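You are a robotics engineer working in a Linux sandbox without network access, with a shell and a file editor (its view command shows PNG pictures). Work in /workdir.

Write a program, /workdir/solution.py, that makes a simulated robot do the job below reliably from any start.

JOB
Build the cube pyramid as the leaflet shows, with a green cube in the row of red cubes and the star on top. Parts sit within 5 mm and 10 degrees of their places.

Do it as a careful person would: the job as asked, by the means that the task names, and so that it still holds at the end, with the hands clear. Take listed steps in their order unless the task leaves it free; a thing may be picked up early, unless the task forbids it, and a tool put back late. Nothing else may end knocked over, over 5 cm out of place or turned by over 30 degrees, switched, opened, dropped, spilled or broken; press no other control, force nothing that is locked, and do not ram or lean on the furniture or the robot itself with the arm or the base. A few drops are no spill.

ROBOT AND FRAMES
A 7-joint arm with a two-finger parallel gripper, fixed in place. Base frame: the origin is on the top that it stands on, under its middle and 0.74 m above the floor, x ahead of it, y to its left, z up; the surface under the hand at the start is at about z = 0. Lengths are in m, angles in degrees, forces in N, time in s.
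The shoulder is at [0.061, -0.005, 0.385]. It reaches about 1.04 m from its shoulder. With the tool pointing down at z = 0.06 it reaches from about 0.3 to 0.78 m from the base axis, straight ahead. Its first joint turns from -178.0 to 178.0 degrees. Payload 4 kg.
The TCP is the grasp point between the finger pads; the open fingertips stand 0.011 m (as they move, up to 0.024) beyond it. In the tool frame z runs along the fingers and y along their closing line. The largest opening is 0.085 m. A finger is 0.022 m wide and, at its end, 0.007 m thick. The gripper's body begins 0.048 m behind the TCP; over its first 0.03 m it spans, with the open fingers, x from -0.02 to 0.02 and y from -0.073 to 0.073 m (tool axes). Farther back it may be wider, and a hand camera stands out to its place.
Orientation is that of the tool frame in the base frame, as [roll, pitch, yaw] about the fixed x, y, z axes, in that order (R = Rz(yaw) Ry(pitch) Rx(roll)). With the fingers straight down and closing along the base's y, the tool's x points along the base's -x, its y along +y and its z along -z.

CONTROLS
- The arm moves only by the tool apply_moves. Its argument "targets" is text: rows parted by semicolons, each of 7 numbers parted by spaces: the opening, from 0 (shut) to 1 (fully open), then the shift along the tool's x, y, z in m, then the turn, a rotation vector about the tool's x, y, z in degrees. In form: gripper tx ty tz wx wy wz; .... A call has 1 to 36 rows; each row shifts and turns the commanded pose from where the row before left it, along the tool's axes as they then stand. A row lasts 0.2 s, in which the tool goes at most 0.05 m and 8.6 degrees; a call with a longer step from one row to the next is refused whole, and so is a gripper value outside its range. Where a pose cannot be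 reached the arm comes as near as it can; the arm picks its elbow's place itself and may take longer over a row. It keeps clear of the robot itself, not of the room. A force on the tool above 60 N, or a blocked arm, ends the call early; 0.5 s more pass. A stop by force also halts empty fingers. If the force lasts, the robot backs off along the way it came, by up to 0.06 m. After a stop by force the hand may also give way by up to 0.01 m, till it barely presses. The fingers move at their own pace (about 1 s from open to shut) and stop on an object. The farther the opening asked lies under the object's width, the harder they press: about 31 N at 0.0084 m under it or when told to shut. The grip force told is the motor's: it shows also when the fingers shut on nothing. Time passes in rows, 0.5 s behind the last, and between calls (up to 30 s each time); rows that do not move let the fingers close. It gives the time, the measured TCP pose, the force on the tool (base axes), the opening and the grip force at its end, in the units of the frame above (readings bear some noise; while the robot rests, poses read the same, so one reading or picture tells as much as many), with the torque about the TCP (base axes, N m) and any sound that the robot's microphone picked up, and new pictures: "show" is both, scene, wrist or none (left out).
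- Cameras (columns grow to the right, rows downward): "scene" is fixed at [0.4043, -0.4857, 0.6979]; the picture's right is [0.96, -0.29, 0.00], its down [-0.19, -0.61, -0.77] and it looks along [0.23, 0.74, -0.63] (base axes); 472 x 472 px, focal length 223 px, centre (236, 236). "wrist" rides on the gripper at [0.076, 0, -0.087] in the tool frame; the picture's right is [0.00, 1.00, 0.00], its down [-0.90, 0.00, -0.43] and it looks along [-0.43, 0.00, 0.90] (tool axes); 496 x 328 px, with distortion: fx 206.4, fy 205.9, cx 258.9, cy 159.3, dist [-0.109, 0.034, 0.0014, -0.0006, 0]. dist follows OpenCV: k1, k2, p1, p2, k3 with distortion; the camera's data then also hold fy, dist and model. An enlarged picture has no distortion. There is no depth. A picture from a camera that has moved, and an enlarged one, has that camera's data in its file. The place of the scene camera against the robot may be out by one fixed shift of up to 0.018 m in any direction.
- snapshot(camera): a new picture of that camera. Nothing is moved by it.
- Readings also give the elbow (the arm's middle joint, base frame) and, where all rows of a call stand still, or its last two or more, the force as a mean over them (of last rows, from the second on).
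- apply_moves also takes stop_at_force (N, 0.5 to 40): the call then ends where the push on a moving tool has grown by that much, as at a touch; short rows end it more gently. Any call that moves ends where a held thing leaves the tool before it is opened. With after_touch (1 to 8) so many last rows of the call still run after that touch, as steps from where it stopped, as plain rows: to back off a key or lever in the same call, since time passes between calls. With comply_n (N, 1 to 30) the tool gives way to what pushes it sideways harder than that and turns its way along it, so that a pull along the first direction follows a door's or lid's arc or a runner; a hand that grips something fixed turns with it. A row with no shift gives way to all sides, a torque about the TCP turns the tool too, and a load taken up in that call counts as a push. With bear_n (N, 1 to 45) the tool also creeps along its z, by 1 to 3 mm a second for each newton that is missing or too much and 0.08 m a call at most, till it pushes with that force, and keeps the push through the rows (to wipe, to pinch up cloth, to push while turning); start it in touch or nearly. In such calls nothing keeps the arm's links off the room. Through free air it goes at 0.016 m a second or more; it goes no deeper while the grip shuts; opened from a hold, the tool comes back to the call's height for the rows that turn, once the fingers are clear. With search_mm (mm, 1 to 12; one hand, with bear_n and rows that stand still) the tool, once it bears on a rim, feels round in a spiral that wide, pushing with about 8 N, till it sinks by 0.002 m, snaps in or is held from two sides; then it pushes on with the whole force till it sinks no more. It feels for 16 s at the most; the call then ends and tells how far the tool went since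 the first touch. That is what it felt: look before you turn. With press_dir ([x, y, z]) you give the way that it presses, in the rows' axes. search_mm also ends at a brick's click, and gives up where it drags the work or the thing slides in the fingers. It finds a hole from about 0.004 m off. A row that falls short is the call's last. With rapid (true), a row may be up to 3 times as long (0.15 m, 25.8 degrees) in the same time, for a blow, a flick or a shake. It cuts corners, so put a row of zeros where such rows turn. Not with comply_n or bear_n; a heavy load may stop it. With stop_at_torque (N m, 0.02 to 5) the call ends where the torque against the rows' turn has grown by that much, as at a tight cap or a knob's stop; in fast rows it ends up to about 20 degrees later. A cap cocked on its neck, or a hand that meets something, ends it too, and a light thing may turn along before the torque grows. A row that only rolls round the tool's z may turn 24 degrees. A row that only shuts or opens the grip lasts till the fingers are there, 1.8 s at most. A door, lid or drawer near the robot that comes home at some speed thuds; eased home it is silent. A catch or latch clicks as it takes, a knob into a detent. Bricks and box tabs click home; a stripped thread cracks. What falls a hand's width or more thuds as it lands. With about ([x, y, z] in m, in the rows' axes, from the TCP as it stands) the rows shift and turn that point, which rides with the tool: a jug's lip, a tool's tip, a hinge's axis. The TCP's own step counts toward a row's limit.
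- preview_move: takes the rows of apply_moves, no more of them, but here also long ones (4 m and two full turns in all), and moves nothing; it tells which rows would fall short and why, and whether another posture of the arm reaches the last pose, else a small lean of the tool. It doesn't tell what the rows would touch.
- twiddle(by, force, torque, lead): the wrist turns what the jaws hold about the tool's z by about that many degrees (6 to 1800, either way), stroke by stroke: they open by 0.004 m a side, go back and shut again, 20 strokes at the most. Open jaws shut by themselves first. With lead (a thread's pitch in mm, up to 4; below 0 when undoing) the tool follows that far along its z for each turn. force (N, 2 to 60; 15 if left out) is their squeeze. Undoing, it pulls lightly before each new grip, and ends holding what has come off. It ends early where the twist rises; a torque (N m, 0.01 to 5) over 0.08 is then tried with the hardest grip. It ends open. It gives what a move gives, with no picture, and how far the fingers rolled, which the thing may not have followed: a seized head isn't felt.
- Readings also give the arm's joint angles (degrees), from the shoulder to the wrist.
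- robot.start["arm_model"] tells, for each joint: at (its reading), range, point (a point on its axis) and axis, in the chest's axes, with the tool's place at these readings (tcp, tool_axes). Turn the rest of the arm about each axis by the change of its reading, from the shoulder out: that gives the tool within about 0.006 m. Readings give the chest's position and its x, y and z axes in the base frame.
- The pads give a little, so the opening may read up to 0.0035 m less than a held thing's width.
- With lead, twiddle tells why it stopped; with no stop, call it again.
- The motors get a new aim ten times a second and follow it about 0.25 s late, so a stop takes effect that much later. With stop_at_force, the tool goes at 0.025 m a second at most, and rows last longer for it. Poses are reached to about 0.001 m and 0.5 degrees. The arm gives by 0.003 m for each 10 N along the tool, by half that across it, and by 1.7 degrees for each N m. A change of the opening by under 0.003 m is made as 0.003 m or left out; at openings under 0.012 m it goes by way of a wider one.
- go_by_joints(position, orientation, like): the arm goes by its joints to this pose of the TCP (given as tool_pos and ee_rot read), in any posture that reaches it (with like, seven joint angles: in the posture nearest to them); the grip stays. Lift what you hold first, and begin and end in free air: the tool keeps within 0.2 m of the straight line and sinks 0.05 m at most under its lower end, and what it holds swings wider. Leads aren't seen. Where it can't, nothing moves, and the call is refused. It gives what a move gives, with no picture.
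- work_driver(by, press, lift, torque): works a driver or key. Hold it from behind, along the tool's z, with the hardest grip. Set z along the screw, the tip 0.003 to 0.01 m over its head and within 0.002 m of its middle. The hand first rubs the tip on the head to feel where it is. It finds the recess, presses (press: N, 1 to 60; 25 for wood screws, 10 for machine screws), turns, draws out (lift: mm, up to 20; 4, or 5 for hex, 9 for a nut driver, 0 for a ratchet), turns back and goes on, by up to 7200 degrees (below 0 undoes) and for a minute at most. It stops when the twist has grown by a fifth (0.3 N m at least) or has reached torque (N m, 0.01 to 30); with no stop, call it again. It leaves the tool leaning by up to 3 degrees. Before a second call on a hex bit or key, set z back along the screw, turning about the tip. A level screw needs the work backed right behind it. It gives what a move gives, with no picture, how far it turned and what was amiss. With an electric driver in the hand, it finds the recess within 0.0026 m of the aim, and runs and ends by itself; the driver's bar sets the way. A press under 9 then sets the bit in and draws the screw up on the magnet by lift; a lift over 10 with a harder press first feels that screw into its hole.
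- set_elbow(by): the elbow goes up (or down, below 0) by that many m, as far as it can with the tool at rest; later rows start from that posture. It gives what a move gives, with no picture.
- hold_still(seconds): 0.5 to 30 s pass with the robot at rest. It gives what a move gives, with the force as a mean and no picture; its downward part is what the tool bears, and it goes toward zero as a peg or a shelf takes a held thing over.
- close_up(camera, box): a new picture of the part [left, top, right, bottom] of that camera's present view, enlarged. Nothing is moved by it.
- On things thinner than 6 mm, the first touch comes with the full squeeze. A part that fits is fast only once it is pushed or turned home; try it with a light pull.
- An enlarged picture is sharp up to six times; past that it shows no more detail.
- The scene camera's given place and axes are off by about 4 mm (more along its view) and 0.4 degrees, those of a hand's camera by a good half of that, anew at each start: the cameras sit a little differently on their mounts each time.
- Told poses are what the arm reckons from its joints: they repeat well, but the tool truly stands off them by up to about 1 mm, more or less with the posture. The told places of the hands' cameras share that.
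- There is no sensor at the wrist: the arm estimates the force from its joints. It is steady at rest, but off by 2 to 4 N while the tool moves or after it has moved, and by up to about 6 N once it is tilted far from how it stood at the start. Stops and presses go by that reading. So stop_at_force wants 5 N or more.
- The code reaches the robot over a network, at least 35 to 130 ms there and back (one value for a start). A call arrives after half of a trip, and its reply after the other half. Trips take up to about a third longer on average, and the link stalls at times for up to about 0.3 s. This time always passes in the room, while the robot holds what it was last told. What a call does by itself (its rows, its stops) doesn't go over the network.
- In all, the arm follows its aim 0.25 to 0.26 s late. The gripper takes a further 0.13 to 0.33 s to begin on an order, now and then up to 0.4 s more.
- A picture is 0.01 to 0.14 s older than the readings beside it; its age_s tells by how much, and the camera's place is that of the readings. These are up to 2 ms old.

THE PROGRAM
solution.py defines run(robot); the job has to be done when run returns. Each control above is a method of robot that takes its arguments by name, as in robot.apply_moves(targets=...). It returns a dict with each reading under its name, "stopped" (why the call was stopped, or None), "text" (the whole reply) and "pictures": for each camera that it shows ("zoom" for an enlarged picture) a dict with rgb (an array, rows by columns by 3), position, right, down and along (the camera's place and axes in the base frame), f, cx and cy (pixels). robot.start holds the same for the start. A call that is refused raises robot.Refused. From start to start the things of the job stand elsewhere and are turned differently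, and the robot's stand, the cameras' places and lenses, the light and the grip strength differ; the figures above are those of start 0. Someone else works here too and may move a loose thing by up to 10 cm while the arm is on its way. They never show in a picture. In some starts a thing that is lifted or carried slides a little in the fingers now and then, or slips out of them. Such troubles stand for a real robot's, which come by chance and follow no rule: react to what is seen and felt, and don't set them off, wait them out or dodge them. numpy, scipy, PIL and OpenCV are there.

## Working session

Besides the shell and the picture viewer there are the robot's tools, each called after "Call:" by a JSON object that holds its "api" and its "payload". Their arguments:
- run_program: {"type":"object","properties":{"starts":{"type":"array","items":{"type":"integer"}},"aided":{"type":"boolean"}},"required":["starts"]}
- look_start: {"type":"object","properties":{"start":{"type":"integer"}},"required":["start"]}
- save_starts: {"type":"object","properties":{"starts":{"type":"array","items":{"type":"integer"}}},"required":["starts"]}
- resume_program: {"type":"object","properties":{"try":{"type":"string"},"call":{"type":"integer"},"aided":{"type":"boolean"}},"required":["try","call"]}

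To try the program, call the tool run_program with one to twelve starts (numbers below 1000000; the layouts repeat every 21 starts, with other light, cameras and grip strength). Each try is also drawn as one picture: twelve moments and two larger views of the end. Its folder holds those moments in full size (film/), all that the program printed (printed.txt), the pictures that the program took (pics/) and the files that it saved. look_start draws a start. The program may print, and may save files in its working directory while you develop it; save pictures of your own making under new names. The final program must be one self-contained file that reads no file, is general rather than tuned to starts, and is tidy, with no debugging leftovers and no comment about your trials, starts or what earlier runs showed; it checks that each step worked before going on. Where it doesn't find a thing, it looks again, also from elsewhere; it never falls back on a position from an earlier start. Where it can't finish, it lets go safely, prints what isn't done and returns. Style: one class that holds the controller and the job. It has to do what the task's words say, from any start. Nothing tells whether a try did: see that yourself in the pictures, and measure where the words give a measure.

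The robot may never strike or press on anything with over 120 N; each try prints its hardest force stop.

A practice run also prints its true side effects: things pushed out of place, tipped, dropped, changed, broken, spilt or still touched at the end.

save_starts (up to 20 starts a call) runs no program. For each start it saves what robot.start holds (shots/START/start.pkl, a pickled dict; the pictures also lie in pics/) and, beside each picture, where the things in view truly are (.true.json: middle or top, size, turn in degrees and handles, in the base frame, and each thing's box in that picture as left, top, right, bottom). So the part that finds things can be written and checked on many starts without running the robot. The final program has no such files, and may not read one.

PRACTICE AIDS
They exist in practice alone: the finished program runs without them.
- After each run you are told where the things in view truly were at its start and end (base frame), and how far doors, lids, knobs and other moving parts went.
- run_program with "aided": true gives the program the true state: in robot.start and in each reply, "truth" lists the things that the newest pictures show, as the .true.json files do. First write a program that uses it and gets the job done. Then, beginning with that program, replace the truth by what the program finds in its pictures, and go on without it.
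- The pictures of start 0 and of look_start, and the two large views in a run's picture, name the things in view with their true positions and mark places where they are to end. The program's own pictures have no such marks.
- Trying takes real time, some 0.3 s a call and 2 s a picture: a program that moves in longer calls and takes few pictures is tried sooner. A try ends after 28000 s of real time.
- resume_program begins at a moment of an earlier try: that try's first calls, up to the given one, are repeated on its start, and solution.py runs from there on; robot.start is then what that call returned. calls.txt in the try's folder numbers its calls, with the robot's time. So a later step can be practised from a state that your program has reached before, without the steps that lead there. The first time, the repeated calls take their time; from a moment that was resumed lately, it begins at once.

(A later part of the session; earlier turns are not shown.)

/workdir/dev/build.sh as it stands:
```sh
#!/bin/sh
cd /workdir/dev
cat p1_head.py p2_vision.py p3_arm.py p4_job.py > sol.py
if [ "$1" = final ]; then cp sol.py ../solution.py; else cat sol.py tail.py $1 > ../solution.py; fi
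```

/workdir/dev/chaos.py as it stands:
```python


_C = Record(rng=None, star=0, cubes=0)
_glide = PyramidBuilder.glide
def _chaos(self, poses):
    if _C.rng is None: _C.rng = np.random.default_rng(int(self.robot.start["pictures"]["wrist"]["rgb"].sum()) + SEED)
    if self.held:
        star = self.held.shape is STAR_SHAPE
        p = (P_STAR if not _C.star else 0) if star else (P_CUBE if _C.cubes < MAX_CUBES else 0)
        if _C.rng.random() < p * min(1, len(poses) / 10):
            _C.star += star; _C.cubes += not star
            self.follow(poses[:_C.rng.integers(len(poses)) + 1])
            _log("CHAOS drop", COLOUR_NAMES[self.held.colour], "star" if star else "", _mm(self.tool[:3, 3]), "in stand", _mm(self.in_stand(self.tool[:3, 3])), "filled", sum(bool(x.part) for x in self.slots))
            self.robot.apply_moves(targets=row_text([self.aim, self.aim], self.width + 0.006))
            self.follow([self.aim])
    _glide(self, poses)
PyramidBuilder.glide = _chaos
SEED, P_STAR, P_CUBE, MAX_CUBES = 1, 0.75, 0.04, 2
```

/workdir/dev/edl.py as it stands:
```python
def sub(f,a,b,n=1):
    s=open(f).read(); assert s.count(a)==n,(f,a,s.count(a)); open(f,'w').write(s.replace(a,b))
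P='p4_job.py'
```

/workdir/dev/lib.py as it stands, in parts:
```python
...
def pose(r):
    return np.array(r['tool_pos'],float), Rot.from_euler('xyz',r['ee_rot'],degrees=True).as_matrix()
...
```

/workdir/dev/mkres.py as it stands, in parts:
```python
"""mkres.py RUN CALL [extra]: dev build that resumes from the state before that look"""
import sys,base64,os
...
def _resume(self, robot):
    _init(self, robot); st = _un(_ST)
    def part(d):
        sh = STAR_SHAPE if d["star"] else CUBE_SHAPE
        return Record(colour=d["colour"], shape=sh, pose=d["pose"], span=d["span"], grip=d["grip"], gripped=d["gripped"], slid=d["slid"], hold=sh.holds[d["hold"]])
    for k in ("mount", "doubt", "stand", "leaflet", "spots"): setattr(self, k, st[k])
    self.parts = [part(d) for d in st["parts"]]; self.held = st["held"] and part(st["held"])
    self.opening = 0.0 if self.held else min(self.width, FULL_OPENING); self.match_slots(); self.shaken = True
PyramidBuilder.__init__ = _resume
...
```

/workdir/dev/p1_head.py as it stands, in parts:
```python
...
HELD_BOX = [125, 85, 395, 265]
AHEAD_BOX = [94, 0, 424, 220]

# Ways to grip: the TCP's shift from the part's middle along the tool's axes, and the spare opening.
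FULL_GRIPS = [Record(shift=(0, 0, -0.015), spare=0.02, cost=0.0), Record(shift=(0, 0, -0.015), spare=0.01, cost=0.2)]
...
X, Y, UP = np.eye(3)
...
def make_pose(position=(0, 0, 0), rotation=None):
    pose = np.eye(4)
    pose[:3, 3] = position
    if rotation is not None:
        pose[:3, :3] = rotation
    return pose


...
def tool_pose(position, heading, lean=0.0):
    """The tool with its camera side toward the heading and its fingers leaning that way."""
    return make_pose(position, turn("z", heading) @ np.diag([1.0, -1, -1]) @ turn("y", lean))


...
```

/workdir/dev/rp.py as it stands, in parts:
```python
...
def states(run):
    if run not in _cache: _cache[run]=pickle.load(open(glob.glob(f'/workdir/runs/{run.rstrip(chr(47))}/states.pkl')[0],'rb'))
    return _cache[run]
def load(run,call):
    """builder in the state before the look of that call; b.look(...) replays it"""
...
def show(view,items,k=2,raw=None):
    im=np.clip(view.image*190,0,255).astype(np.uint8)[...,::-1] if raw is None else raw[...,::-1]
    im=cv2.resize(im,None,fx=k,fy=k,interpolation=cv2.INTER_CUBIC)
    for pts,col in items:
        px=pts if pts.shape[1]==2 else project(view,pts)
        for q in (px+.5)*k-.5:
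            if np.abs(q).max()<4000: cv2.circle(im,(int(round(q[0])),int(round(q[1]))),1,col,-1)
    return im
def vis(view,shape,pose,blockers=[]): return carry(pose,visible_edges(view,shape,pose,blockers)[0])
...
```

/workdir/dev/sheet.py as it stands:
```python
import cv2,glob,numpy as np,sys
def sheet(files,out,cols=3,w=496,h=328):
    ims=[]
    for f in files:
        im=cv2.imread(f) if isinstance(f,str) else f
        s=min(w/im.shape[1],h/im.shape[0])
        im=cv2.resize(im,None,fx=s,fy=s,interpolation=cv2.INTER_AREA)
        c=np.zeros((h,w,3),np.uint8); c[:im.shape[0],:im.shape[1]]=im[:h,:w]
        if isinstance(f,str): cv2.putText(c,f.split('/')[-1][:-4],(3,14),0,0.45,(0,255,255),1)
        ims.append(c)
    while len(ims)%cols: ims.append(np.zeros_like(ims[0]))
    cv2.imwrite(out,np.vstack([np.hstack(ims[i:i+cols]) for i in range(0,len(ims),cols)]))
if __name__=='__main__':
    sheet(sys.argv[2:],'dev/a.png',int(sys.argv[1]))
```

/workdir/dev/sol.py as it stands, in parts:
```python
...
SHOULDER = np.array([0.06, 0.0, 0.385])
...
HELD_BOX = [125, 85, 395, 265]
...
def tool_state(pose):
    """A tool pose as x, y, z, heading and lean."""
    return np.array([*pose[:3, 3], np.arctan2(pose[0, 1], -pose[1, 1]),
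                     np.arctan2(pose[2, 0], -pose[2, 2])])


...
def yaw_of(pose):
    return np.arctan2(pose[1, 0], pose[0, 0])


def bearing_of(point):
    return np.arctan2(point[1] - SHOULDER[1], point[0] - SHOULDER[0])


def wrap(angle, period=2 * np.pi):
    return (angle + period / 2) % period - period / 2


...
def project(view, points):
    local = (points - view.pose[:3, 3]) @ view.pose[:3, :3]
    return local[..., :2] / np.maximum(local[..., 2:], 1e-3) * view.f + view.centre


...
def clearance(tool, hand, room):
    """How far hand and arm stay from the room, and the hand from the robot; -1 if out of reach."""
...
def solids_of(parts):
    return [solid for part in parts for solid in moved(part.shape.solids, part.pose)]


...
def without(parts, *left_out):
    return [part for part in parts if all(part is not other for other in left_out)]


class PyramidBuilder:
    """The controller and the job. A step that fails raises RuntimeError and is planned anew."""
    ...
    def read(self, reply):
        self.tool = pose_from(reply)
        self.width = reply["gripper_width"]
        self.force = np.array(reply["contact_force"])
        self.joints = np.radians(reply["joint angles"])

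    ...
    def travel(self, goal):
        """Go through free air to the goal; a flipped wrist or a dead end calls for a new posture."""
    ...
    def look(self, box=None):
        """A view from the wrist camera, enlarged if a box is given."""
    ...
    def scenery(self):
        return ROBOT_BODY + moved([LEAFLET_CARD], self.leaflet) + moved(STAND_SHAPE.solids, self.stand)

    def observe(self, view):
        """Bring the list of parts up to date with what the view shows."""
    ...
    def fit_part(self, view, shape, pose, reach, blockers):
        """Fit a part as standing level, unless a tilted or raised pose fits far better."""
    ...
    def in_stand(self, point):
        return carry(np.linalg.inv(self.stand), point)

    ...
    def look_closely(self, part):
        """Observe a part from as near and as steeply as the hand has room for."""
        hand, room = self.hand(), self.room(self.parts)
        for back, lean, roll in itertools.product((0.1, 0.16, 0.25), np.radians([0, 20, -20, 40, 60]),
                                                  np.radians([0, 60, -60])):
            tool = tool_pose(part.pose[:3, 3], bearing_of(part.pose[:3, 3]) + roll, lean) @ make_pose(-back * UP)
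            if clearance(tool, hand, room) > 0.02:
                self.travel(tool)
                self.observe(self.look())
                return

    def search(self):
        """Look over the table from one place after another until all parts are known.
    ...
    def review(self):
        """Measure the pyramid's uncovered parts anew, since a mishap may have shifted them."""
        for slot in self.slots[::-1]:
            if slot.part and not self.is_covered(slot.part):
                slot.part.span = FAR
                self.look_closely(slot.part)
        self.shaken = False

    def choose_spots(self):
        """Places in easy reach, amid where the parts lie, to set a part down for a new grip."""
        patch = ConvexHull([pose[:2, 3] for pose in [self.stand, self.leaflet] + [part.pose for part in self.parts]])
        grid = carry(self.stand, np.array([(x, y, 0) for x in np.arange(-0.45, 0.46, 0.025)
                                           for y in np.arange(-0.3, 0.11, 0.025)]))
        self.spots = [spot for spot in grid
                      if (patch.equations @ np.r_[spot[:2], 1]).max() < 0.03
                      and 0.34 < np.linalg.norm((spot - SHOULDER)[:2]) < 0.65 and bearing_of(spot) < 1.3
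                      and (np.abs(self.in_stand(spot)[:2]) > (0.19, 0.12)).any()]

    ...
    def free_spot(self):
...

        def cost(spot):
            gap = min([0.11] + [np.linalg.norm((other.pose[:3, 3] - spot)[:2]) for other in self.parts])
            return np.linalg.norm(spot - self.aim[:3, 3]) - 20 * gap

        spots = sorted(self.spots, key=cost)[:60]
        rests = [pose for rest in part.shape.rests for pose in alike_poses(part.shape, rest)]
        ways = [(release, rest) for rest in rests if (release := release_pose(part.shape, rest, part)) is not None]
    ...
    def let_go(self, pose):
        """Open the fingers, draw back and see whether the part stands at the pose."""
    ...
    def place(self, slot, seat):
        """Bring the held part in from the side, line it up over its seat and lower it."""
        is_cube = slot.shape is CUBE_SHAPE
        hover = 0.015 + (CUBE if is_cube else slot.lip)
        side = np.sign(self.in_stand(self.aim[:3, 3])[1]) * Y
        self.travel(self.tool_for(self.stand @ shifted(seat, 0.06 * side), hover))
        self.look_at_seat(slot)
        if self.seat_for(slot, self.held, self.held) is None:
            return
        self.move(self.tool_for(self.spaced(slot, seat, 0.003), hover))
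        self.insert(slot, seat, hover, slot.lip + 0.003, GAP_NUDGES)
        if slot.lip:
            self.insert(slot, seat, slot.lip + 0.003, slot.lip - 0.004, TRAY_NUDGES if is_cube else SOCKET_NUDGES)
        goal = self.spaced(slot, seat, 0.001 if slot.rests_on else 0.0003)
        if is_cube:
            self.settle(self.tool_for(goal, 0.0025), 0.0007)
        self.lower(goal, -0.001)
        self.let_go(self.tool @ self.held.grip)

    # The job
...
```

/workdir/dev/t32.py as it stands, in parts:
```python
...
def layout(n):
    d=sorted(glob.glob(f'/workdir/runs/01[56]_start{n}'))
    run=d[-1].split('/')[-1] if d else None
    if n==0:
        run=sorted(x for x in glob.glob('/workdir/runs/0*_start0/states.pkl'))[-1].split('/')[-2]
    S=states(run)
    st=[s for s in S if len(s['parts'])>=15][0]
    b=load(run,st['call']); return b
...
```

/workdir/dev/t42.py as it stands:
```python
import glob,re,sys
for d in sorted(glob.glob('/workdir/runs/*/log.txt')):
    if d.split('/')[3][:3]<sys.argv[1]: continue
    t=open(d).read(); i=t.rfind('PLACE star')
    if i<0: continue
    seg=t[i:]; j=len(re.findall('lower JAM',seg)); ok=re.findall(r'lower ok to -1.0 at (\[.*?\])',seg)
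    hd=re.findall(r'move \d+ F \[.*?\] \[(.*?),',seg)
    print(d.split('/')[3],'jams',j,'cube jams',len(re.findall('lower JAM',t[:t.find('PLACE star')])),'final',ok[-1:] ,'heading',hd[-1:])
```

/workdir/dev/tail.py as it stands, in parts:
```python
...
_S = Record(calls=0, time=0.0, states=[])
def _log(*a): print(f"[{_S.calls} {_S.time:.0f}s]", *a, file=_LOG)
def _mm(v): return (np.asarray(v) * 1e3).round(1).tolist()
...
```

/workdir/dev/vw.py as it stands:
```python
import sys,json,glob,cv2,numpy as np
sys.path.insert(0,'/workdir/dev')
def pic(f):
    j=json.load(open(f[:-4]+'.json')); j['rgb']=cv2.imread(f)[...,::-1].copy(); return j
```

```bash
cd /workdir/dev; sed -n '/^\[442 648s\] PICK/,/^\[475 /p' /workdir/runs/022_start12/log.txt | cut -c1-175 | head -48; sed -n '/^\[996 1357s\] PICK/,/RELEASED/p' /workdir/runs/022_start12/log.txt | cut -c1-175; python3 rp.py 022_start12 1.6 452 454 456 1008
```

```text
[442 648s] PICK yellow*@[459.4, 124.4, 31.5] yaw 107.5 tilt 0.0 for star
[444 652s]  move 17  [460.0, 124.5, 128.7] [-72.5, 0.1] err [0.6, 0.1, 0.7] j [16, 39, -1, 112, 2, 30, -91] e 712 w 32.9 f [0.1, -0.4, 0.8]
[446 654s]  move 3  [459.8, 124.6, 127.7] [-72.5, 0.1] err [-0.0, -0.1, -0.3] j [16, 39, -1, 112, 2, 29, -91] e 711 w 32.9 f [-0.6, 0.0, 0.8]
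[447 658s]  move 16 F [459.9, 124.3, 49.4] [-72.5, 0.1] err [0.1, -0.4, -0.6] j [17, 50, 0, 112, 1, 18, -91] e 657 w 32.9 f [-0.3, 0.4, 1.6]
[448 659s]  move 1  [459.9, 124.3, 49.5] [-72.5, 0.1] err [0.1, -0.4, -0.5] j [17, 50, 0, 112, 1, 18, -91] e 657 w 11.9 f [-0.3, 0.1, 1.8]
[449 661s]  move 6  [458.7, 124.4, 127.2] [-72.5, 0.1] err [-1.1, -0.3, -0.8] j [16, 39, -1, 112, 2, 29, -92] e 711 w 11.9 f [0.7, -0.7, -0.4]
[449 661s] PLACE star
[451 665s]  move 16  [460.1, 190.1, 280.8] [-0.3, 0.3] err [-0.1, 0.2, 0.3] j [10, 27, -22, 98, 12, 57, -37] e 760 w 11.9 f [-0.9, -1.2, 2.2]
[452 665s]   grip [-0.8, 0.1, 18.6] change [-0.4, 0.1, 0.6] [ 0.  -0.1  0. ] share 0.85 63 free [-0.9, 0.1, 18.9] 0.1 
[453 666s]  move 5  [460.2, 250.1, 280.7] [2.4, 0.0] err [-0.3, -0.7, -0.4] j [16, 31, -24, 92, 14, 60, -42] e 746 w 11.9 f [-0.4, -1.2, 1.8]
[454 666s]   grip [-0.6, 0.1, 18.5] change [0.2, -0.0, -0.1] [-0.   0.1  0. ] share 0.84 62 free [-0.8, 0.1, 18.8] 0.1 
[455 671s]  move 3  [460.2, 250.0, 280.8] [2.4, 0.1] err [-0.1, -0.7, -0.2] j [16, 31, -24, 92, 14, 60, -42] e 746 w 11.9 f [-0.6, -1.1, 1.7]
[456 672s]  move 3  [460.4, 251.5, 281.8] [2.4, 0.1] err [0.1, 0.8, 0.8] j [16, 31, -24, 92, 14, 60, -42] e 746 w 11.9 f [-0.7, -1.4, 1.6]
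[457 673s]  move 3  [461.1, 250.8, 280.6] [2.4, 0.0] err [0.8, 0.1, -0.4] j [16, 31, -24, 92, 14, 60, -42] e 745 w 11.9 f [-0.4, -1.4, 1.4]
[458 675s]  move 3  [459.6, 250.8, 281.6] [2.4, -0.2] err [-0.7, 0.1, 0.6] j [16, 31, -24, 92, 14, 60, -42] e 746 w 11.9 f [0.3, -0.9, 0.9]
[459 676s]  move 3  [460.0, 250.3, 281.1] [1.9, 0.1] err [-0.3, -0.4, 0.1] j [16, 31, -24, 92, 14, 60, -42] e 746 w 11.9 f [-0.3, -0.1, 0.7]
[460 678s]  move 7 F [460.1, 250.4, 268.7] [1.9, -0.0] err [-0.0, -0.1, -0.3] j [17, 32, -24, 93, 15, 58, -43] e 743 w 11.9 f [0.3, -0.3, 2.1]
[460 678s]   lower ok to 11.0 at [-0.2, -0.3, 10.7] in stand [-0.2, 0.4, 250.2] f [0.3, -0.3, 2.1] [0.03, 0.03, 0.12]
[461 678s]   grip [-0.6, 0.1, 18.5] change [0.0, -0.0, -0.0] [ 0.  0. -0.] share 0.85 63 free [-0.7, 0.1, 18.8] 0.1 
[462 679s]  move 3  [460.1, 250.5, 268.9] [2.4, 0.1] err [0.4, -0.2, -0.1] j [17, 32, -24, 93, 15, 58, -42] e 743 w 11.9 f [0.5, -0.6, 2.2]
[463 680s]  move 3  [459.3, 251.0, 268.7] [2.4, 0.1] err [-0.4, 0.3, -0.3] j [17, 32, -24, 93, 15, 58, -42] e 743 w 11.9 f [0.2, -0.4, 1.7]
[464 682s]  move 4 F [460.1, 251.6, 265.1] [2.4, 0.2] err [0.6, 0.7, 3.0] j [17, 32, -23, 93, 15, 58, -43] e 742 w 11.9 f [-1.3, -1.0, 7.9]
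[464 682s]   lower JAM to 4.0 at [0.4, 0.9, 7.1] in stand [-0.2, 1.6, 246.6] f [-1.3, -1.0, 7.9] [0.04, -0.06, 0.09]
[465 683s]  move 3  [459.0, 250.8, 269.3] [2.4, 0.1] err [-0.5, -0.1, 0.3] j [17, 32, -24, 93, 15, 58, -42] e 743 w 11.9 f [0.1, -0.4, 1.0]
[466 683s]   grip [-0.5, 0.1, 18.5] change [0.0, -0.0, -0.0] [ 0.  0. -0.] share 0.86 64 free [-0.7, 0.1, 18.8] 0.1 
[467 684s]  move 3  [460.4, 250.8, 269.0] [2.4, 0.1] err [0.0, 0.1, 0.0] j [17, 32, -24, 93, 15, 58, -42] e 743 w 11.9 f [-0.5, -0.3, 0.9]
[468 686s]  move 4 F [461.4, 251.2, 265.2] [2.0, -0.1] err [1.0, 0.4, 3.3] j [17, 33, -23, 93, 14, 58, -42] e 741 w 11.9 f [-0.8, -1.2, 6.7]
[468 686s]   lower JAM to 4.0 at [1.0, 0.5, 7.2] in stand [1.1, 1.3, 246.7] f [-0.8, -1.2, 6.7] [-0.17, -0.1, 0.17]
[469 687s]  move 3  [461.1, 250.9, 268.5] [1.9, -0.3] err [0.7, 0.1, -0.5] j [16, 32, -23, 92, 14, 58, -42] e 742 w 11.9 f [-1.6, -0.8, 0.5]
[470 687s]   grip [-0.6, 0.1, 18.5] change [-0.0, 0.0, 0.0] [-0.  0.  0.] share 0.85 63 free [-0.7, 0.1, 18.8] 0.1 
[471 688s]  move 3  [459.0, 250.6, 269.3] [2.4, 0.1] err [-0.0, -0.1, 0.3] j [17, 32, -23, 93, 15, 58, -42] e 743 w 11.9 f [-0.4, 0.4, 1.0]
[472 689s]  move 4 F [459.4, 251.0, 265.2] [2.4, 0.2] err [0.4, 0.4, 3.4] j [17, 32, -23, 93, 15, 57, -42] e 742 w 11.9 f [-0.3, -0.4, 7.3]
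[472 689s]   lower JAM to 4.0 at [0.5, 0.3, 7.2] in stand [-0.9, 1.0, 246.7] f [-0.3, -0.4, 7.3] [0.1, -0.02, 0.09]
[473 690s]  move 3  [458.9, 250.6, 268.5] [2.4, 0.1] err [-0.1, -0.0, -0.5] j [17, 32, -23, 93, 15, 58, -42] e 743 w 11.9 f [-0.2, -0.2, 0.2]
[474 690s]   grip [-0.6, 0.1, 18.5] change [-0.0, -0.0, -0.0] [ 0. -0. -0.] share 0.86 64 free [-0.7, 0.1, 18.8] 0.1 
[475 692s]  move 3  [459.5, 251.4, 268.8] [2.4, 0.1] err [-0.2, 0.1, -0.2] j [17, 32, -23, 93, 15, 58, -42] e 743 w 11.9 f [-0.1, -1.0, 0.4]
[996 1357s] PICK yellow*@[458.6, 125.3, 31.5] yaw 17.0 tilt 0.0 for star
[998 1360s]  move 12  [458.6, 124.9, 128.7] [16.6, -0.1] err [-0.0, -0.4, 0.7] j [12, 39, -8, 112, 10, 30, -10] e 711 w 32.9 f [1.2, 0.2, 2.0]
[1000 1362s]  move 3  [460.1, 125.3, 127.6] [17.1, -0.1] err [-0.5, -0.1, -0.4] j [12, 40, -8, 111, 10, 30, -10] e 709 w 32.9 f [0.4, 0.8, 1.7]
[1001 1366s]  move 16 F [461.1, 125.5, 49.7] [17.1, 0.2] err [0.5, 0.1, -0.3] j [14, 50, -5, 112, 12, 18, -11] e 656 w 32.9 f [-0.3, 0.4, 1.4]
[1002 1367s]  move 1  [460.9, 125.4, 49.5] [17.1, 0.2] err [0.3, -0.0, -0.5] j [14, 50, -5, 112, 12, 18, -11] e 656 w 11.9 f [-0.6, 0.2, 1.3]
[1003 1369s]  move 6  [460.4, 125.1, 127.5] [17.1, 0.2] err [-0.2, -0.3, -0.5] j [12, 40, -8, 111, 10, 30, -9] e 710 w 11.9 f [0.0, -0.8, 0.1]
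[1003 1369s] PLACE star
[1005 1371s]  move 9  [460.2, 189.9, 281.0] [0.3, 0.2] err [-0.1, 0.0, 0.5] j [21, 26, -6, 98, 3, 56, -28] e 764 w 11.9 f [1.7, -0.9, 1.8]
[1006 1371s]   grip [-0.4, 0.0, 18.2] change [-0.1, 0.0, 0.2] [ 0.  -0.1  0. ] share 0.86 63 free [-0.4, 0.1, 18.1] 0.2 
[1007 1373s]  move 5  [459.7, 249.1, 280.9] [0.7, 0.2] err [-0.5, -0.5, 0.2] j [28, 29, -6, 92, 4, 59, -34] e 753 w 11.9 f [-1.8, -1.1, 0.5]
[1008 1373s]   grip [-0.3, 0.0, 18.1] change [0.1, -0.0, -0.1] [-0.   0.1  0. ] share 0.85 64 free [-0.3, 0.0, 18.2] 0.1 
[1009 1374s]  move 3  [460.4, 249.9, 280.8] [0.7, 0.2] err [0.3, 0.3, 0.2] j [28, 29, -6, 92, 4, 59, -34] e 753 w 11.9 f [-1.8, -1.2, 0.5]
[1010 1375s]  move 3  [460.6, 249.9, 280.8] [0.7, -0.5] err [0.5, 0.3, 0.2] j [28, 30, -6, 92, 3, 60, -34] e 751 w 11.9 f [-1.8, -1.3, 0.8]
[1011 1377s]  move 7 F [460.0, 249.4, 268.0] [0.7, -0.6] err [-0.4, -0.4, -0.5] j [28, 30, -6, 93, 3, 58, -34] e 748 w 11.9 f [-0.4, 0.2, 1.6]
[1011 1377s]   lower ok to 11.0 at [-0.3, -0.2, 10.4] in stand [-0.4, -0.5, 249.9] f [-0.4, 0.2, 1.6] [-0.04, -0.23, 0.09]
[1012 1377s]   grip [-0.2, 0.0, 18.1] change [0.1, -0.0, -0.1] [-0.  0.  0.] share 0.85 64 free [-0.3, 0.0, 18.1] 0.1 
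[1013 1379s]  move 4 F [459.9, 249.3, 262.1] [0.7, -0.6] err [-0.5, -0.5, 0.0] j [28, 31, -6, 93, 3, 57, -34] e 747 w 11.9 f [-0.2, -0.2, 0.9]
[1013 1379s]   lower ok to 4.0 at [0.3, -0.3, 4.5] in stand [-0.4, -0.6, 244.0] f [-0.2, -0.2, 0.9] [0.05, -0.18, 0.12]
[1014 1380s]  move 3 F [460.5, 249.7, 257.3] [0.7, -0.5] err [0.1, -0.1, 0.8] j [28, 31, -6, 94, 3, 56, -34] e 745 w 11.9 f [0.0, -0.1, 2.6]
[1014 1380s]   lower ok to -1.0 at [0.4, 0.1, -0.3] in stand [0.2, -0.2, 239.2] f [0.0, -0.1, 2.6] [-0.04, -0.07, 0.07]
[1015 1381s]  move 1  [460.5, 249.7, 257.3] [0.7, -0.5] err [0.1, -0.1, 0.8] j [28, 31, -6, 94, 3, 56, -34] e 745 w 26.2 f [-0.3, 0.1, 1.5]
[1016 1383s]  move 6  [460.4, 249.4, 334.8] [0.7, -0.4] err [-0.2, -0.4, 0.3] j [28, 26, -6, 86, 3, 68, -33] e 763 w 26.2 f [0.7, 0.0, -0.3]
[1017 1383s]   RELEASED seen [0.7, -0.2, 239.5] 0.3 tilt 0.0 span 0.2 filled 16Traceback (most recent call last):
  File "/workdir/dev/rp.py", line 44, in <module>
    k=float(sys.argv[2]); ims=[overlay(sys.argv[1],int(c),k) for c in sys.argv[3:]]
                               ~~~~~~~^^^^^^^^^^^^^^^^^^^^^^
  File "/workdir/dev/rp.py", line 36, in overlay
    b=load(run,call); v=b.look(); it=[]
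  File "/workdir/dev/rp.py", line 16, in load
    st=next(s for s in states(run) if s['call']==call)
StopIteration
```

View /workdir/dev/a.png

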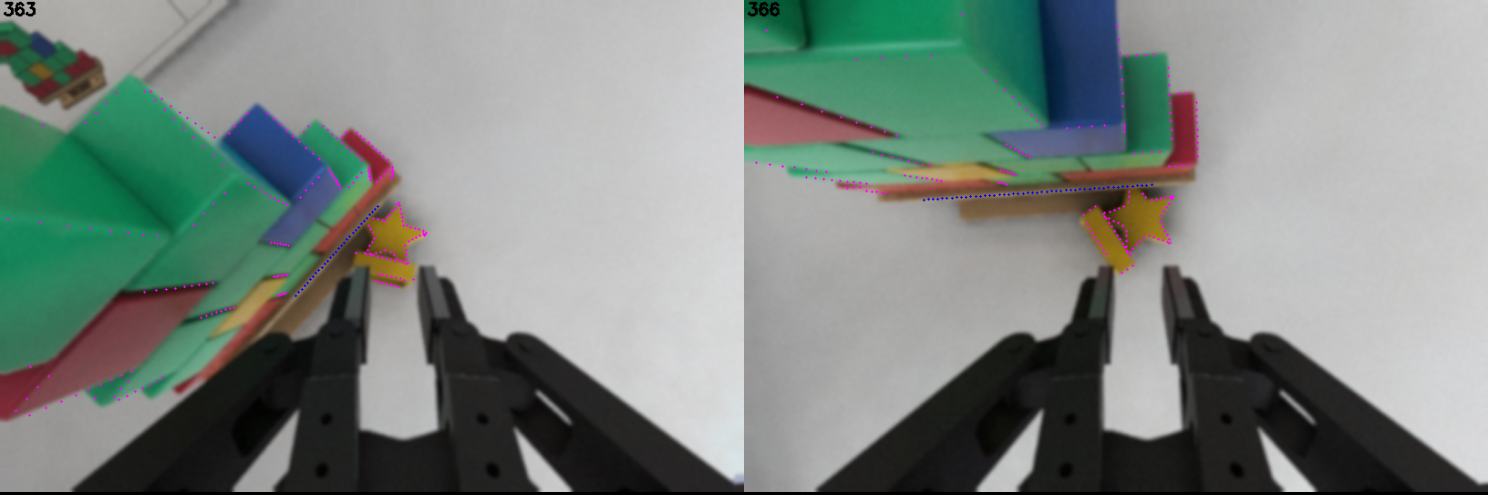

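```bash
cd /workdir/dev; cat > t43.py <<'E'
from rp import *
run=sys.argv[1]; last=None
for s in states(run):
    top=[p for p in s['parts'] if abs(p['pose'][2,3]-.198)<.005]
    if top:
        q=np.linalg.inv(s['stand'])@top[0]['pose']; row=((q[:2,3]*1e3).round(1).tolist(),round(np.degrees(wrap(yaw_of(q),np.pi/2)),1),round(top[0]['span'],2))
        if row!=last: print('after look',prev['call'],row,'tool',(prev['tool'][:3,3]*1e3).round().tolist(),np.degrees(tool_state(prev['tool'])[3:]).round().tolist(),'held' if prev['held'] else '')
        last=row
    prev=s
E
python3 t43.py 022_start12 | head -24
```

```text
after look 342 ([0.2, 0.8], np.float64(-0.0), 0.25) tool [460.0, 250.0, 263.0] [-0.0, 0.0] held
after look 347 ([0.1, 0.8], np.float64(0.7), np.float64(0.2)) tool [460.0, 250.0, 289.0] [0.0, 0.0] 
after look 400 ([0.1, 0.8], np.float64(0.7), 0.45) tool [131.0, 354.0, 361.0] [9.0, 12.0] 
after look 403 ([-0.2, 0.7], np.float64(1.7), np.float64(0.2)) tool [460.0, 249.0, 297.0] [32.0, -0.0] 
after look 407 ([-0.2, 0.7], np.float64(1.7), 0.45) tool [465.0, 415.0, 118.0] [46.0, -0.0] 
after look 410 ([-0.1, 0.8], np.float64(2.2), np.float64(0.2)) tool [459.0, 250.0, 298.0] [32.0, 0.0] 
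after look 421 ([-0.0, 0.8], np.float64(2.2), np.float64(0.2)) tool [649.0, 222.0, 105.0] [21.0, 1.0] held
after look 513 ([-0.0, 0.8], np.float64(2.1), np.float64(0.2)) tool [460.0, 252.0, 269.0] [2.0, -0.0] held
after look 541 ([-0.0, 0.8], np.float64(2.1), 0.45) tool [461.0, 125.0, 127.0] [17.0, 0.0] 
after look 544 ([0.3, 1.7], np.float64(1.7), np.float64(0.21)) tool [460.0, 250.0, 298.0] [32.0, 0.0] 
after look 592 ([0.2, 1.7], np.float64(1.7), np.float64(0.21)) tool [458.0, 252.0, 268.0] [2.0, -0.0] held
after look 645 ([0.2, 1.7], np.float64(1.7), 0.45) tool [461.0, 125.0, 127.0] [17.0, 0.0] 
after look 648 ([-0.1, 2.5], np.float64(2.9), np.float64(0.21)) tool [460.0, 252.0, 297.0] [32.0, 0.0] 
after look 740 ([-0.1, 2.5], np.float64(2.9), 0.45) tool [461.0, 125.0, 128.0] [17.0, 0.0] 
after look 743 ([0.4, 3.2], np.float64(3.0), np.float64(0.21)) tool [459.0, 252.0, 298.0] [32.0, 0.0] 
after look 766 ([0.3, 3.2], np.float64(3.0), np.float64(0.21)) tool [460.0, 254.0, 269.0] [3.0, 0.0] held
after look 840 ([0.3, 3.2], np.float64(3.0), 0.45) tool [461.0, 125.0, 128.0] [17.0, 0.0] 
after look 843 ([1.5, 4.3], np.float64(2.0), np.float64(0.21)) tool [460.0, 253.0, 298.0] [32.0, -0.0] 
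after look 936 ([1.5, 4.3], np.float64(2.0), 0.45) tool [461.0, 125.0, 128.0] [17.0, 0.0] 
after look 939 ([0.9, 4.7], np.float64(3.0), np.float64(0.21)) tool [461.0, 254.0, 298.0] [32.0, -0.0] 
after look 942 ([1.4, 4.7], np.float64(1.8), np.float64(0.17)) tool [442.0, 250.0, 262.0] [33.0, 0.0] 
after look 991 ([0.6, -0.0], np.float64(0.2), 0.25) tool [460.0, 249.0, 264.0] [0.0, -0.0] held
after look 996 ([-0.1, -0.3], np.float64(0.5), np.float64(0.2)) tool [460.0, 249.0, 289.0] [0.0, 0.0] 
```

```bash
cd /workdir/dev; cat > t44.py <<'E'
from rp import *
def crop(run,call,k=7,half=34):
    b=load(run,call); v=b.look(); top=[p for p in b.parts if abs(p.pose[2,3]-.198)<.005][0]
    blk=b.scenery()+solids_of(without(b.parts,top))
    fit=b.fit_part(v,top.shape,top.pose,0.001+0.008*top.span,blk)
    im=show(v,[(vis(v,top.shape,fit.pose,blk),(255,0,255)),(fit.places,(0,0,255))],k)
    c=(project(v,top.pose[:3,3][None])[0]*k).astype(int); h=half*k
    im=im[max(c[1]-h,0):c[1]+h,max(c[0]-h,0):c[0]+h].copy(); cv2.putText(im,f'{call} yaw {np.degrees(wrap(yaw_of(fit.pose)-yaw_of(b.stand),np.pi/2)):.1f} sh {fit.share:.2f} n {fit.count}',(3,16),0,.6,(0,0,0),2); return im
ims=[crop(sys.argv[1],int(c)) for c in sys.argv[2:]]
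sheet(ims,'a.png',3,476,476)
E
python3 t44.py 022_start12 347 403 410
```

```text
(no output)
```

View /workdir/dev/a.png

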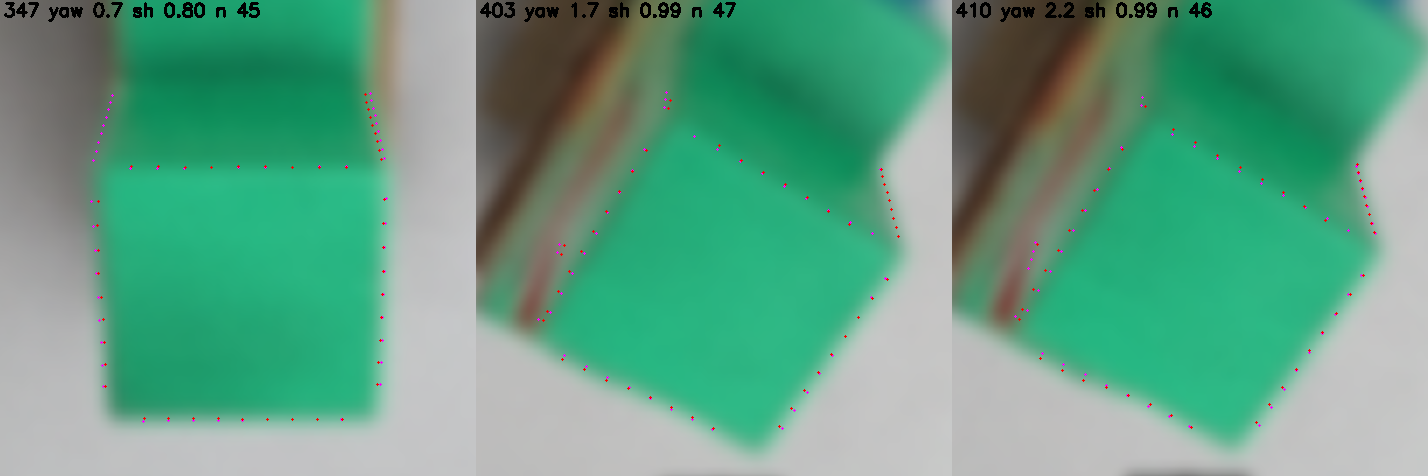

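```bash
cd /workdir/dev; f=$(ls /workdir/shots/0/pics/*wrist*.true.json /workdir/dev/shots/0/pics/*wrist*.true.json 2>/dev/null | head -1); head -c 700 $f; cat > exp1.py <<'E'


_let_go = PyramidBuilder.let_go
def _exp(self, pose):
    part = self.held
    _let_go(self, pose)
    if not any(part is s.part for s in self.slots): return
    truth = min((t for t in _S.last["truth"]["things"] if "middle" in t) if isinstance(_S.last["truth"], dict) else (t for t in _S.last["truth"] if "middle" in t), key=lambda t: np.linalg.norm(np.array(t["middle"]) - part.pose[:3, 3]))
    _log("EXP truth", {k: v for k, v in truth.items() if k != "box"})
    _log("EXP release", _mm(pose[:2, 3]), round(np.degrees(yaw_of(pose)), 2))
    _log("EXP plain", _mm(part.pose[:2, 3]), round(np.degrees(yaw_of(part.pose)), 2))
    for name, box in (("held", HELD_BOX), ("tight", [199, 119, 319, 199])):
        view = self.look(box)
        fit = self.fit_part(view, part.shape, part.pose, 0.0026, self.scenery() + solids_of(without(self.parts, part)))
        _log("EXP", name, _mm(fit.pose[:2, 3]), round(np.degrees(yaw_of(fit.pose)), 2), round(fit.share, 2), fit.count)
PyramidBuilder.let_go = _exp
E
cat > ed5.py <<'E'
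from edl import *
sub(P,'''        def cost(spot):
            gap = min([0.11] + [np.linalg.norm((other.pose[:3, 3] - spot)[:2]) for other in self.parts])
            return np.linalg.norm(spot - self.aim[:3, 3]) - 20 * gap

        spots = sorted(self.spots, key=cost)[:60]
''','''        def gap(spot):
            return min([0.11] + [np.linalg.norm((other.pose[:3, 3] - spot)[:2]) for other in self.parts])

        spots = sorted((spot for spot in self.spots if gap(spot) > 0.06),
                       key=lambda spot: np.linalg.norm(spot - self.aim[:3, 3]) - 20 * gap(spot))[:60]
''')
E
python3 ed5.py; ./build.sh exp1.py; cat > t45.py <<'E'
from t32 import *
for n in range(21):
    b=layout(n); b.choose_spots()
    gaps=[min(np.linalg.norm((o.pose[:3,3]-s)[:2]) for o in b.parts) for s in b.spots]
    print(n,len(b.spots),sum(g>.06 for g in gaps),sum(g>.075 for g in gaps),sum(map(b.is_awkward,b.parts)),end=' | ')
E
python3 t45.py
```

```text
{"time_s": 0.0, "things": [{"name": "cube", "centre": [0.431, 0.265, 0.018], "size": [0.036, 0.036, 0.036], "yaw": 153.0, "tilt": 0, "foot_top_z": [0.0, 0.036], "box": [283, 112, 315, 145]}, {"name": "cube", "centre": [0.388, 0.171, 0.018], "size": [0.036, 0.036, 0.036], "yaw": -90.0, "tilt": 0, "foot_top_z": [0.0, 0.036], "box": [229, 90, 254, 116]}, {"name": "cube", "centre": [0.767, -0.028, 0.018], "size": [0.036, 0.036, 0.036], "yaw": -53.0, "tilt": 0, "foot_top_z": [0.0, 0.036], "box": [166, 251, 181, 272]}, {"name": "cube", "centre": [0.466, 0.188, 0.018], "size": [0.036, 0.036, 0.036], "yaw": 99.0, "tilt": 0, "foot_top_z": [0.0, 0.036], "box": [241, 133, 265, 162]}, {"name": "cube", "0 62 27 18 1 | 1 45 13 5 0 | 2 69 33 20 1 | 3 57 26 14 0 | 4 50 17 10 0 | 5 85 32 13 1 | 6 75 17 5 0 | 7 61 37 26 0 | 8 47 26 15 1 | 9 43 9 4 0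 | 10 34 11 7 2 | 11 30 9 8 1 | 12 55 9 1 2 | 13 62 28 20 1 | 14 39 8 1 2 | 15 69 38 23 1 | 16 82 22 7 0 | 17 54 29 17 1 | 18 39 21 9 2 | 19 10 5 3 0 | 20 22 13 6 3 | 
```

```bash
cd /workdir/dev; cat > ed6.py <<'E'
from edl import *
sub(P,'''        """Places in easy reach, amid where the parts lie, to set a part down for a new grip."""''','''        """Places in reach, amid where the parts lie, to set a part down for a new grip."""''')
sub(P,'''                      and 0.34 < np.linalg.norm((spot - SHOULDER)[:2]) < 0.65 and bearing_of(spot) < 1.3
                      and (np.abs(self.in_stand(spot)[:2]) > (0.19, 0.12)).any()]''','''                      and 0.28 < np.linalg.norm((spot - SHOULDER)[:2]) < 0.72 and bearing_of(spot) < 1.4
                      and (np.abs(self.in_stand(spot)[:2]) > (0.16, 0.095)).any()]''')
sub(P,'''        spots = sorted((spot for spot in self.spots if gap(spot) > 0.06),
                       key=lambda spot: np.linalg.norm(spot - self.aim[:3, 3]) - 20 * gap(spot))[:60]
''','''        def cost(spot):
            handy = (0.34 < np.linalg.norm((spot - SHOULDER)[:2]) < 0.65
                     and (np.abs(self.in_stand(spot)[:2]) > (0.19, 0.12)).any())
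            return np.linalg.norm(spot - self.aim[:3, 3]) - 20 * gap(spot) - handy

        spots = sorted((spot for spot in self.spots if gap(spot) > 0.06), key=cost)[:60]
''')
E
python3 ed6.py; sed -i '/truth/d' exp1.py; ./build.sh exp1.py; python3 t45.py
```

```text
0 136 48 25 1 | 1 137 42 18 0 | 2 128 53 32 1 | 3 142 49 26 0 | 4 131 49 25 0 | 5 164 76 45 1 | 6 144 29 5 0 | 7 155 79 57 0 | 8 129 51 29 1 | 9 124 30 6 0 | 10 94 28 16 2 | 11 115 41 24 1 | 12 151 39 17 2 | 13 150 53 34 1 | 14 112 29 9 2 | 15 125 61 40 1 | 16 129 37 14 0 | 17 148 63 38 1 | 18 127 35 11 2 | 19 72 20 6 0 | 20 103 46 27 3 | 
```

Call:
{"api": "run_program", "payload": {"starts": [10,12,19]}}

```text
start 10: the program ran to its end; ended at 515 s after 400 calls; force stops 0; side effects: none; picture: runs/023_start10/film.png
truly, at the start (base frame, m): cube middle [0.088, 0.304, 0.018], turned 131.0 degrees; cube middle [0.17, 0.294, 0.018], turned 37.0 degrees; cube middle [0.441, 0.682, 0.018], turned 32.0 degrees; cube middle [0.371, 0.348, 0.018], turned -117.0 degrees; cube middle [0.453, 0.6, 0.018], turned -17.0 degrees; cube middle [0.009, 0.298, 0.018], turned 15.0 degrees; cube middle [0.224, 0.618, 0.018], turned -157.0 degrees; cube middle [0.254, 0.332, 0.018], turned -109.0 degrees; cube middle [0.547, 0.694, 0.018], turned 143.0 degrees; cube middle [0.28, 0.671, 0.018], turned -49.0 degrees; cube middle [0.028, 0.392, 0.018], turned -94.0 degrees; cube middle [0.15, 0.43, 0.018], turned -7.0 degrees; cube middle [0.509, 0.524, 0.018], turned -143.0 degrees; cube middle [0.136, 0.351, 0.018], turned -109.0 degrees; cube middle [0.353, 0.419, 0.018], turned 81.0 degrees; star topper middle [0.3, 0.793, 0.032], turned 1.0 degrees
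truly, at the end (base frame, m): cube middle [0.308, 0.519, 0.054], turned 135.0 degrees; cube middle [0.228, 0.44, 0.054], turned -45.0 degrees; cube middle [0.268, 0.48, 0.162], turned 45.0 degrees; cube middle [0.202, 0.414, 0.054], turned -135.0 degrees; cube middle [0.282, 0.494, 0.054], turned -45.0 degrees; cube middle [0.255, 0.466, 0.198], turned -45.0 degrees; cube middle [0.242, 0.454, 0.09], turned 135.0 degrees; cube middle [0.215, 0.427, 0.09], turned -135.0 degrees; cube middle [0.295, 0.506, 0.09], turned 135.0 degrees; cube middle [0.228, 0.44, 0.126], turned -45.0 degrees; cube middle [0.255, 0.467, 0.126], turned -135.0 degrees; cube middle [0.282, 0.493, 0.126], turned -135.0 degrees; cube middle [0.241, 0.454, 0.162], turned -135.0 degrees; cube middle [0.268, 0.48, 0.09], turned -135.0 degrees; cube middle [0.256, 0.467, 0.054], turned 45.0 degrees; star topper middle [0.254, 0.466, 0.239], turned -135.0 degrees
The pyramid stands, with the star on top.

start 12: the program ran to its end; ended at 510 s after 404 calls; force stops 0; side effects: none; picture: runs/023_start12/film.png
truly, at the start (base frame, m): cube middle [0.146, 0.284, 0.018], turned 106.0 degrees; cube middle [0.228, 0.31, 0.018], turned 2.0 degrees; cube middle [0.829, 0.347, 0.018], turned 168.0 degrees; cube middle [0.362, 0.091, 0.018], turned -7.0 degrees; cube middle [0.845, 0.272, 0.018], turned -122.0 degrees; cube middle [0.384, 0.154, 0.018], turned -140.0 degrees; cube middle [0.572, 0.387, 0.018], turned 40.0 degrees; cube middle [0.186, 0.215, 0.018], turned -168.0 degrees; cube middle [0.759, 0.269, 0.018], turned 10.0 degrees; cube middle [0.685, 0.102, 0.018], turned 70.0 degrees; cube middle [0.067, 0.371, 0.018], turned -18.0 degrees; cube middle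 [0.402, 0.384, 0.018], turned 114.0 degrees; cube middle [0.594, 0.139, 0.018], turned 0.0 degrees; cube middle [0.468, 0.353, 0.018], turned -139.0 degrees; cube middle [0.514, 0.083, 0.018], turned -80.0 degrees; star topper middle [0.647, 0.271, 0.032], turned -55.0 degrees
truly, at the end (base frame, m): cube middle [0.441, 0.249, 0.162], turned 0.0 degrees; cube middle [0.498, 0.25, 0.054], turned -90.0 degrees; cube middle [0.517, 0.25, 0.09], turned 180.0 degrees; cube middle [0.422, 0.25, 0.054], turned -90.0 degrees; cube middle [0.534, 0.25, 0.054], turned -180.0 degrees; cube middle [0.404, 0.249, 0.09], turned 180.0 degrees; cube middle [0.441, 0.249, 0.09], turned 0.0 degrees; cube middle [0.46, 0.249, 0.126], turned -180.0 degrees; cube middle [0.479, 0.25, 0.162], turned 1.0 degrees; cube middle [0.423, 0.249, 0.126], turned 90.0 degrees; cube middle [0.46, 0.249, 0.198], turned -90.0 degrees; cube middle [0.498, 0.25, 0.126], turned 91.0 degrees; cube middle [0.385, 0.25, 0.054], turned -90.0 degrees; cube middle [0.46, 0.249, 0.054], turned -180.0 degrees; cube middle [0.48, 0.25, 0.09], turned -89.0 degrees; star topper middle [0.46, 0.249, 0.239], turned 1.0 degrees
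The pyramid stands, with the star on top.

start 19: the program ran to its end; ended at 464 s after 368 calls; force stops 0; side effects: none; picture: runs/023_start19/film.png
truly, at the start (base frame, m): cube middle [0.236, -0.282, 0.018], turned -173.0 degrees; cube middle [0.139, -0.339, 0.018], turned -73.0 degrees; cube middle [0.256, -0.619, 0.018], turned 77.0 degrees; cube middle [0.22, -0.211, 0.018], turned -10.0 degrees; cube middle [0.275, -0.438, 0.018], turned 47.0 degrees; cube middle [0.353, -0.21, 0.018], turned 87.0 degrees; cube middle [0.14, -0.555, 0.018], turned -4.0 degrees; cube middle [0.353, -0.469, 0.018], turned 42.0 degrees; cube middle [0.222, -0.738, 0.018], turned -161.0 degrees; cube middle [0.309, -0.719, 0.018], turned 162.0 degrees; cube middle [0.266, -0.058, 0.018], turned 82.0 degrees; cube middle [0.28, -0.126, 0.018], turned 165.0 degrees; cube middle [0.307, -0.545, 0.018], turned -76.0 degrees; cube middle [0.093, -0.198, 0.018], turned -35.0 degrees; cube middle [0.109, -0.49, 0.018], turned 7.0 degrees; star topper middle [0.316, -0.368, 0.032], turned -180.0 degrees
truly, at the end (base frame, m): cube middle [0.2, -0.484, 0.054], turned -180.0 degrees; cube middle [0.199, -0.373, 0.054], turned 0.0 degrees; cube middle [0.2, -0.429, 0.09], turned 91.0 degrees; cube middle [0.2, -0.392, 0.162], turned -90.0 degrees; cube middle [0.2, -0.336, 0.054], turned 0.0 degrees; cube middle [0.2, -0.373, 0.126], turned 0.0 degrees; cube middle [0.2, -0.392, 0.09], turned 0.0 degrees; cube middle [0.2, -0.354, 0.09], turned 0.0 degrees; cube middle [0.201, -0.43, 0.162], turned 180.0 degrees; cube middle [0.2, -0.411, 0.126], turned 180.0 degrees; cube middle [0.2, -0.41, 0.198], turned 0.0 degrees; cube middle [0.201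, -0.448, 0.126], turned 90.0 degrees; cube middle [0.2, -0.448, 0.054], turned -90.0 degrees; cube middle [0.2, -0.467, 0.09], turned 0.0 degrees; cube middle [0.2, -0.411, 0.054], turned 0.0 degrees; star topper middle [0.2, -0.41, 0.239], turned 90.0 degrees
The pyramid stands, with the star on top.
```

```bash
cd /workdir/dev; cat > t46.py <<'E'
import re,glob,sys,numpy as np
for d in sorted(glob.glob('/workdir/runs/023_*/log.txt')):
    t=open(d).read(); R={}
    for k,x,y,a,rest in re.findall(r'EXP (\w+) \[(.*?), (.*?)\] (\S+)(.*)',t): R.setdefault(k,[]).append([float(x),float(y),float(a)])
    R={k:np.array(v)[:15] for k,v in R.items()}
    yaw=np.degrees(float(re.search(r'STAND \S+ \S+ (\S+)',t)[1])); c,s=np.cos(np.radians(yaw)),np.sin(np.radians(yaw))
    print(d.split('/')[3], 'release yaw sd',((R['release'][:,2]-yaw+45)%90-45).std().round(2))
    for k in ('plain','held','tight'):
        D=R[k]-R['release']; D[:,:2]=D[:,:2]@np.array([[c,-s],[s,c]]); D[:,2]=(D[:,2]+45)%90-45
        print('  ',k,'mean',D[5:].mean(0).round(2),'sd',D[5:].std(0).round(2),'top',D[14].round(2))
E
python3 t46.py; python3 t42.py 023; grep -h "EXP tight" /workdir/runs/023_start12/log.txt | awk '{print $(NF-1),$NF}' | tr '\n' ';'
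```

```text
023_start10 release yaw sd 0.19
   plain mean [-0.25  0.11  0.53] sd [0.51 0.26 0.83] top [-0.28 -0.    0.03]
   held mean [-0.2   0.04  0.54] sd [0.46 0.24 0.69] top [-0.07 -0.07  0.38]
   tight mean [-0.11 -0.01 -0.02] sd [0.29 0.22 0.33] top [-0.14 -0.14  0.17]
023_start12 release yaw sd 0.21
   plain mean [-0.2   0.01  1.03] sd [0.77 0.18 0.5 ] top [-0.1   0.    0.89]
   held mean [-0.03 -0.04  1.21] sd [0.68 0.17 0.79] top [0.   0.   1.04]
   tight mean [ 0.15 -0.13  0.52] sd [0.42 0.19 0.43] top [-0.   -0.1   0.54]
023_start19 release yaw sd 0.19
   plain mean [0.15 0.12 0.43] sd [0.46 0.18 0.67] top [0.3  0.5  0.05]
   held mean [0.02 0.12 0.61] sd [0.41 0.17 0.77] top [ 0.3   0.4  -0.21]
   tight mean [0.11 0.09 0.09] sd [0.26 0.19 0.2 ] top [0.   0.4  0.27]
023_start10 jams 0 cube jams 1 final ['[-0.5, -1.1, -0.6]'] heading ['45.2']
023_start12 jams 0 cube jams 1 final ['[0.3, -0.4, -0.6]'] heading ['0.9']
023_start19 jams 0 cube jams 0 final ['[0.1, 1.1, -0.6]'] heading ['-89.6']
0.96 44;0.87 35;0.98 43;1.0 27;0.95 18;0.94 43;0.82 45;0.86 43;0.86 36;0.98 45;0.79 40;0.92 45;0.87 41;0.98 39;0.95 48;0.8 88;
```

```bash
cd /workdir/dev; cat > ed7.py <<'E'
from edl import *
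sub('p1_head.py','''AHEAD_BOX = [94, 0, 424, 220]
''','''AHEAD_BOX = [94, 0, 424, 220]
PART_BOX = [193, 100, 325, 188]
''')
sub(P,'''        """Observe a part from as near and as steeply as the hand has room for."""
        hand, room = self.hand(), self.room(self.parts)
        for back, lean, roll in itertools.product((0.1, 0.16, 0.25), np.radians([0, 20, -20, 40, 60]),
                                                  np.radians([0, 60, -60])):
            tool = tool_pose(part.pose[:3, 3], bearing_of(part.pose[:3, 3]) + roll, lean) @ make_pose(-back * UP)
            if clearance(tool, hand, room) > 0.02:
                self.travel(tool)
                self.observe(self.look())
                return
''','''        """Observe a part from as near and as steeply as the hand has room for, best along the row."""
        hand, room, bearing = self.hand(), self.room(self.parts), bearing_of(part.pose[:3, 3])
        rolls = [wrap(yaw_of(self.stand) - bearing, np.pi), *np.radians([0, 60, -60])]
        for back, lean, roll in itertools.product((0.1, 0.16, 0.25), np.radians([0, 20, -20, 40, 60]), rolls):
            tool = tool_pose(part.pose[:3, 3], bearing + roll, lean) @ make_pose(-back * UP)
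            if clearance(tool, hand, room) > 0.02:
                self.travel(tool)
                self.observe(self.look())
                self.observe(self.look(PART_BOX))
                return
''')
sub(P,'''        """Measure the pyramid's uncovered parts anew, since a mishap may have shifted them."""''','''        """Measure the pyramid's uncovered parts closely: after a mishap, and for the star's tight fit."""''')
sub(P,'''        self.let_go(self.tool @ self.held.grip)''','''        self.let_go(self.tool @ self.held.grip)
        self.shaken = slot is self.slots[-2]''')
s=open(P).read().replace('self.shaken','self.review_due'); open(P,'w').write(s)
sub('mkres.py','self.shaken','self.review_due')
E
python3 ed7.py; sed -i '$ s/.*/SEED, P_STAR, P_CUBE, MAX_CUBES = 1, 0.75, 0.04, 2/' chaos.py; ./build.sh chaos.py
```

```text
(no output)
```

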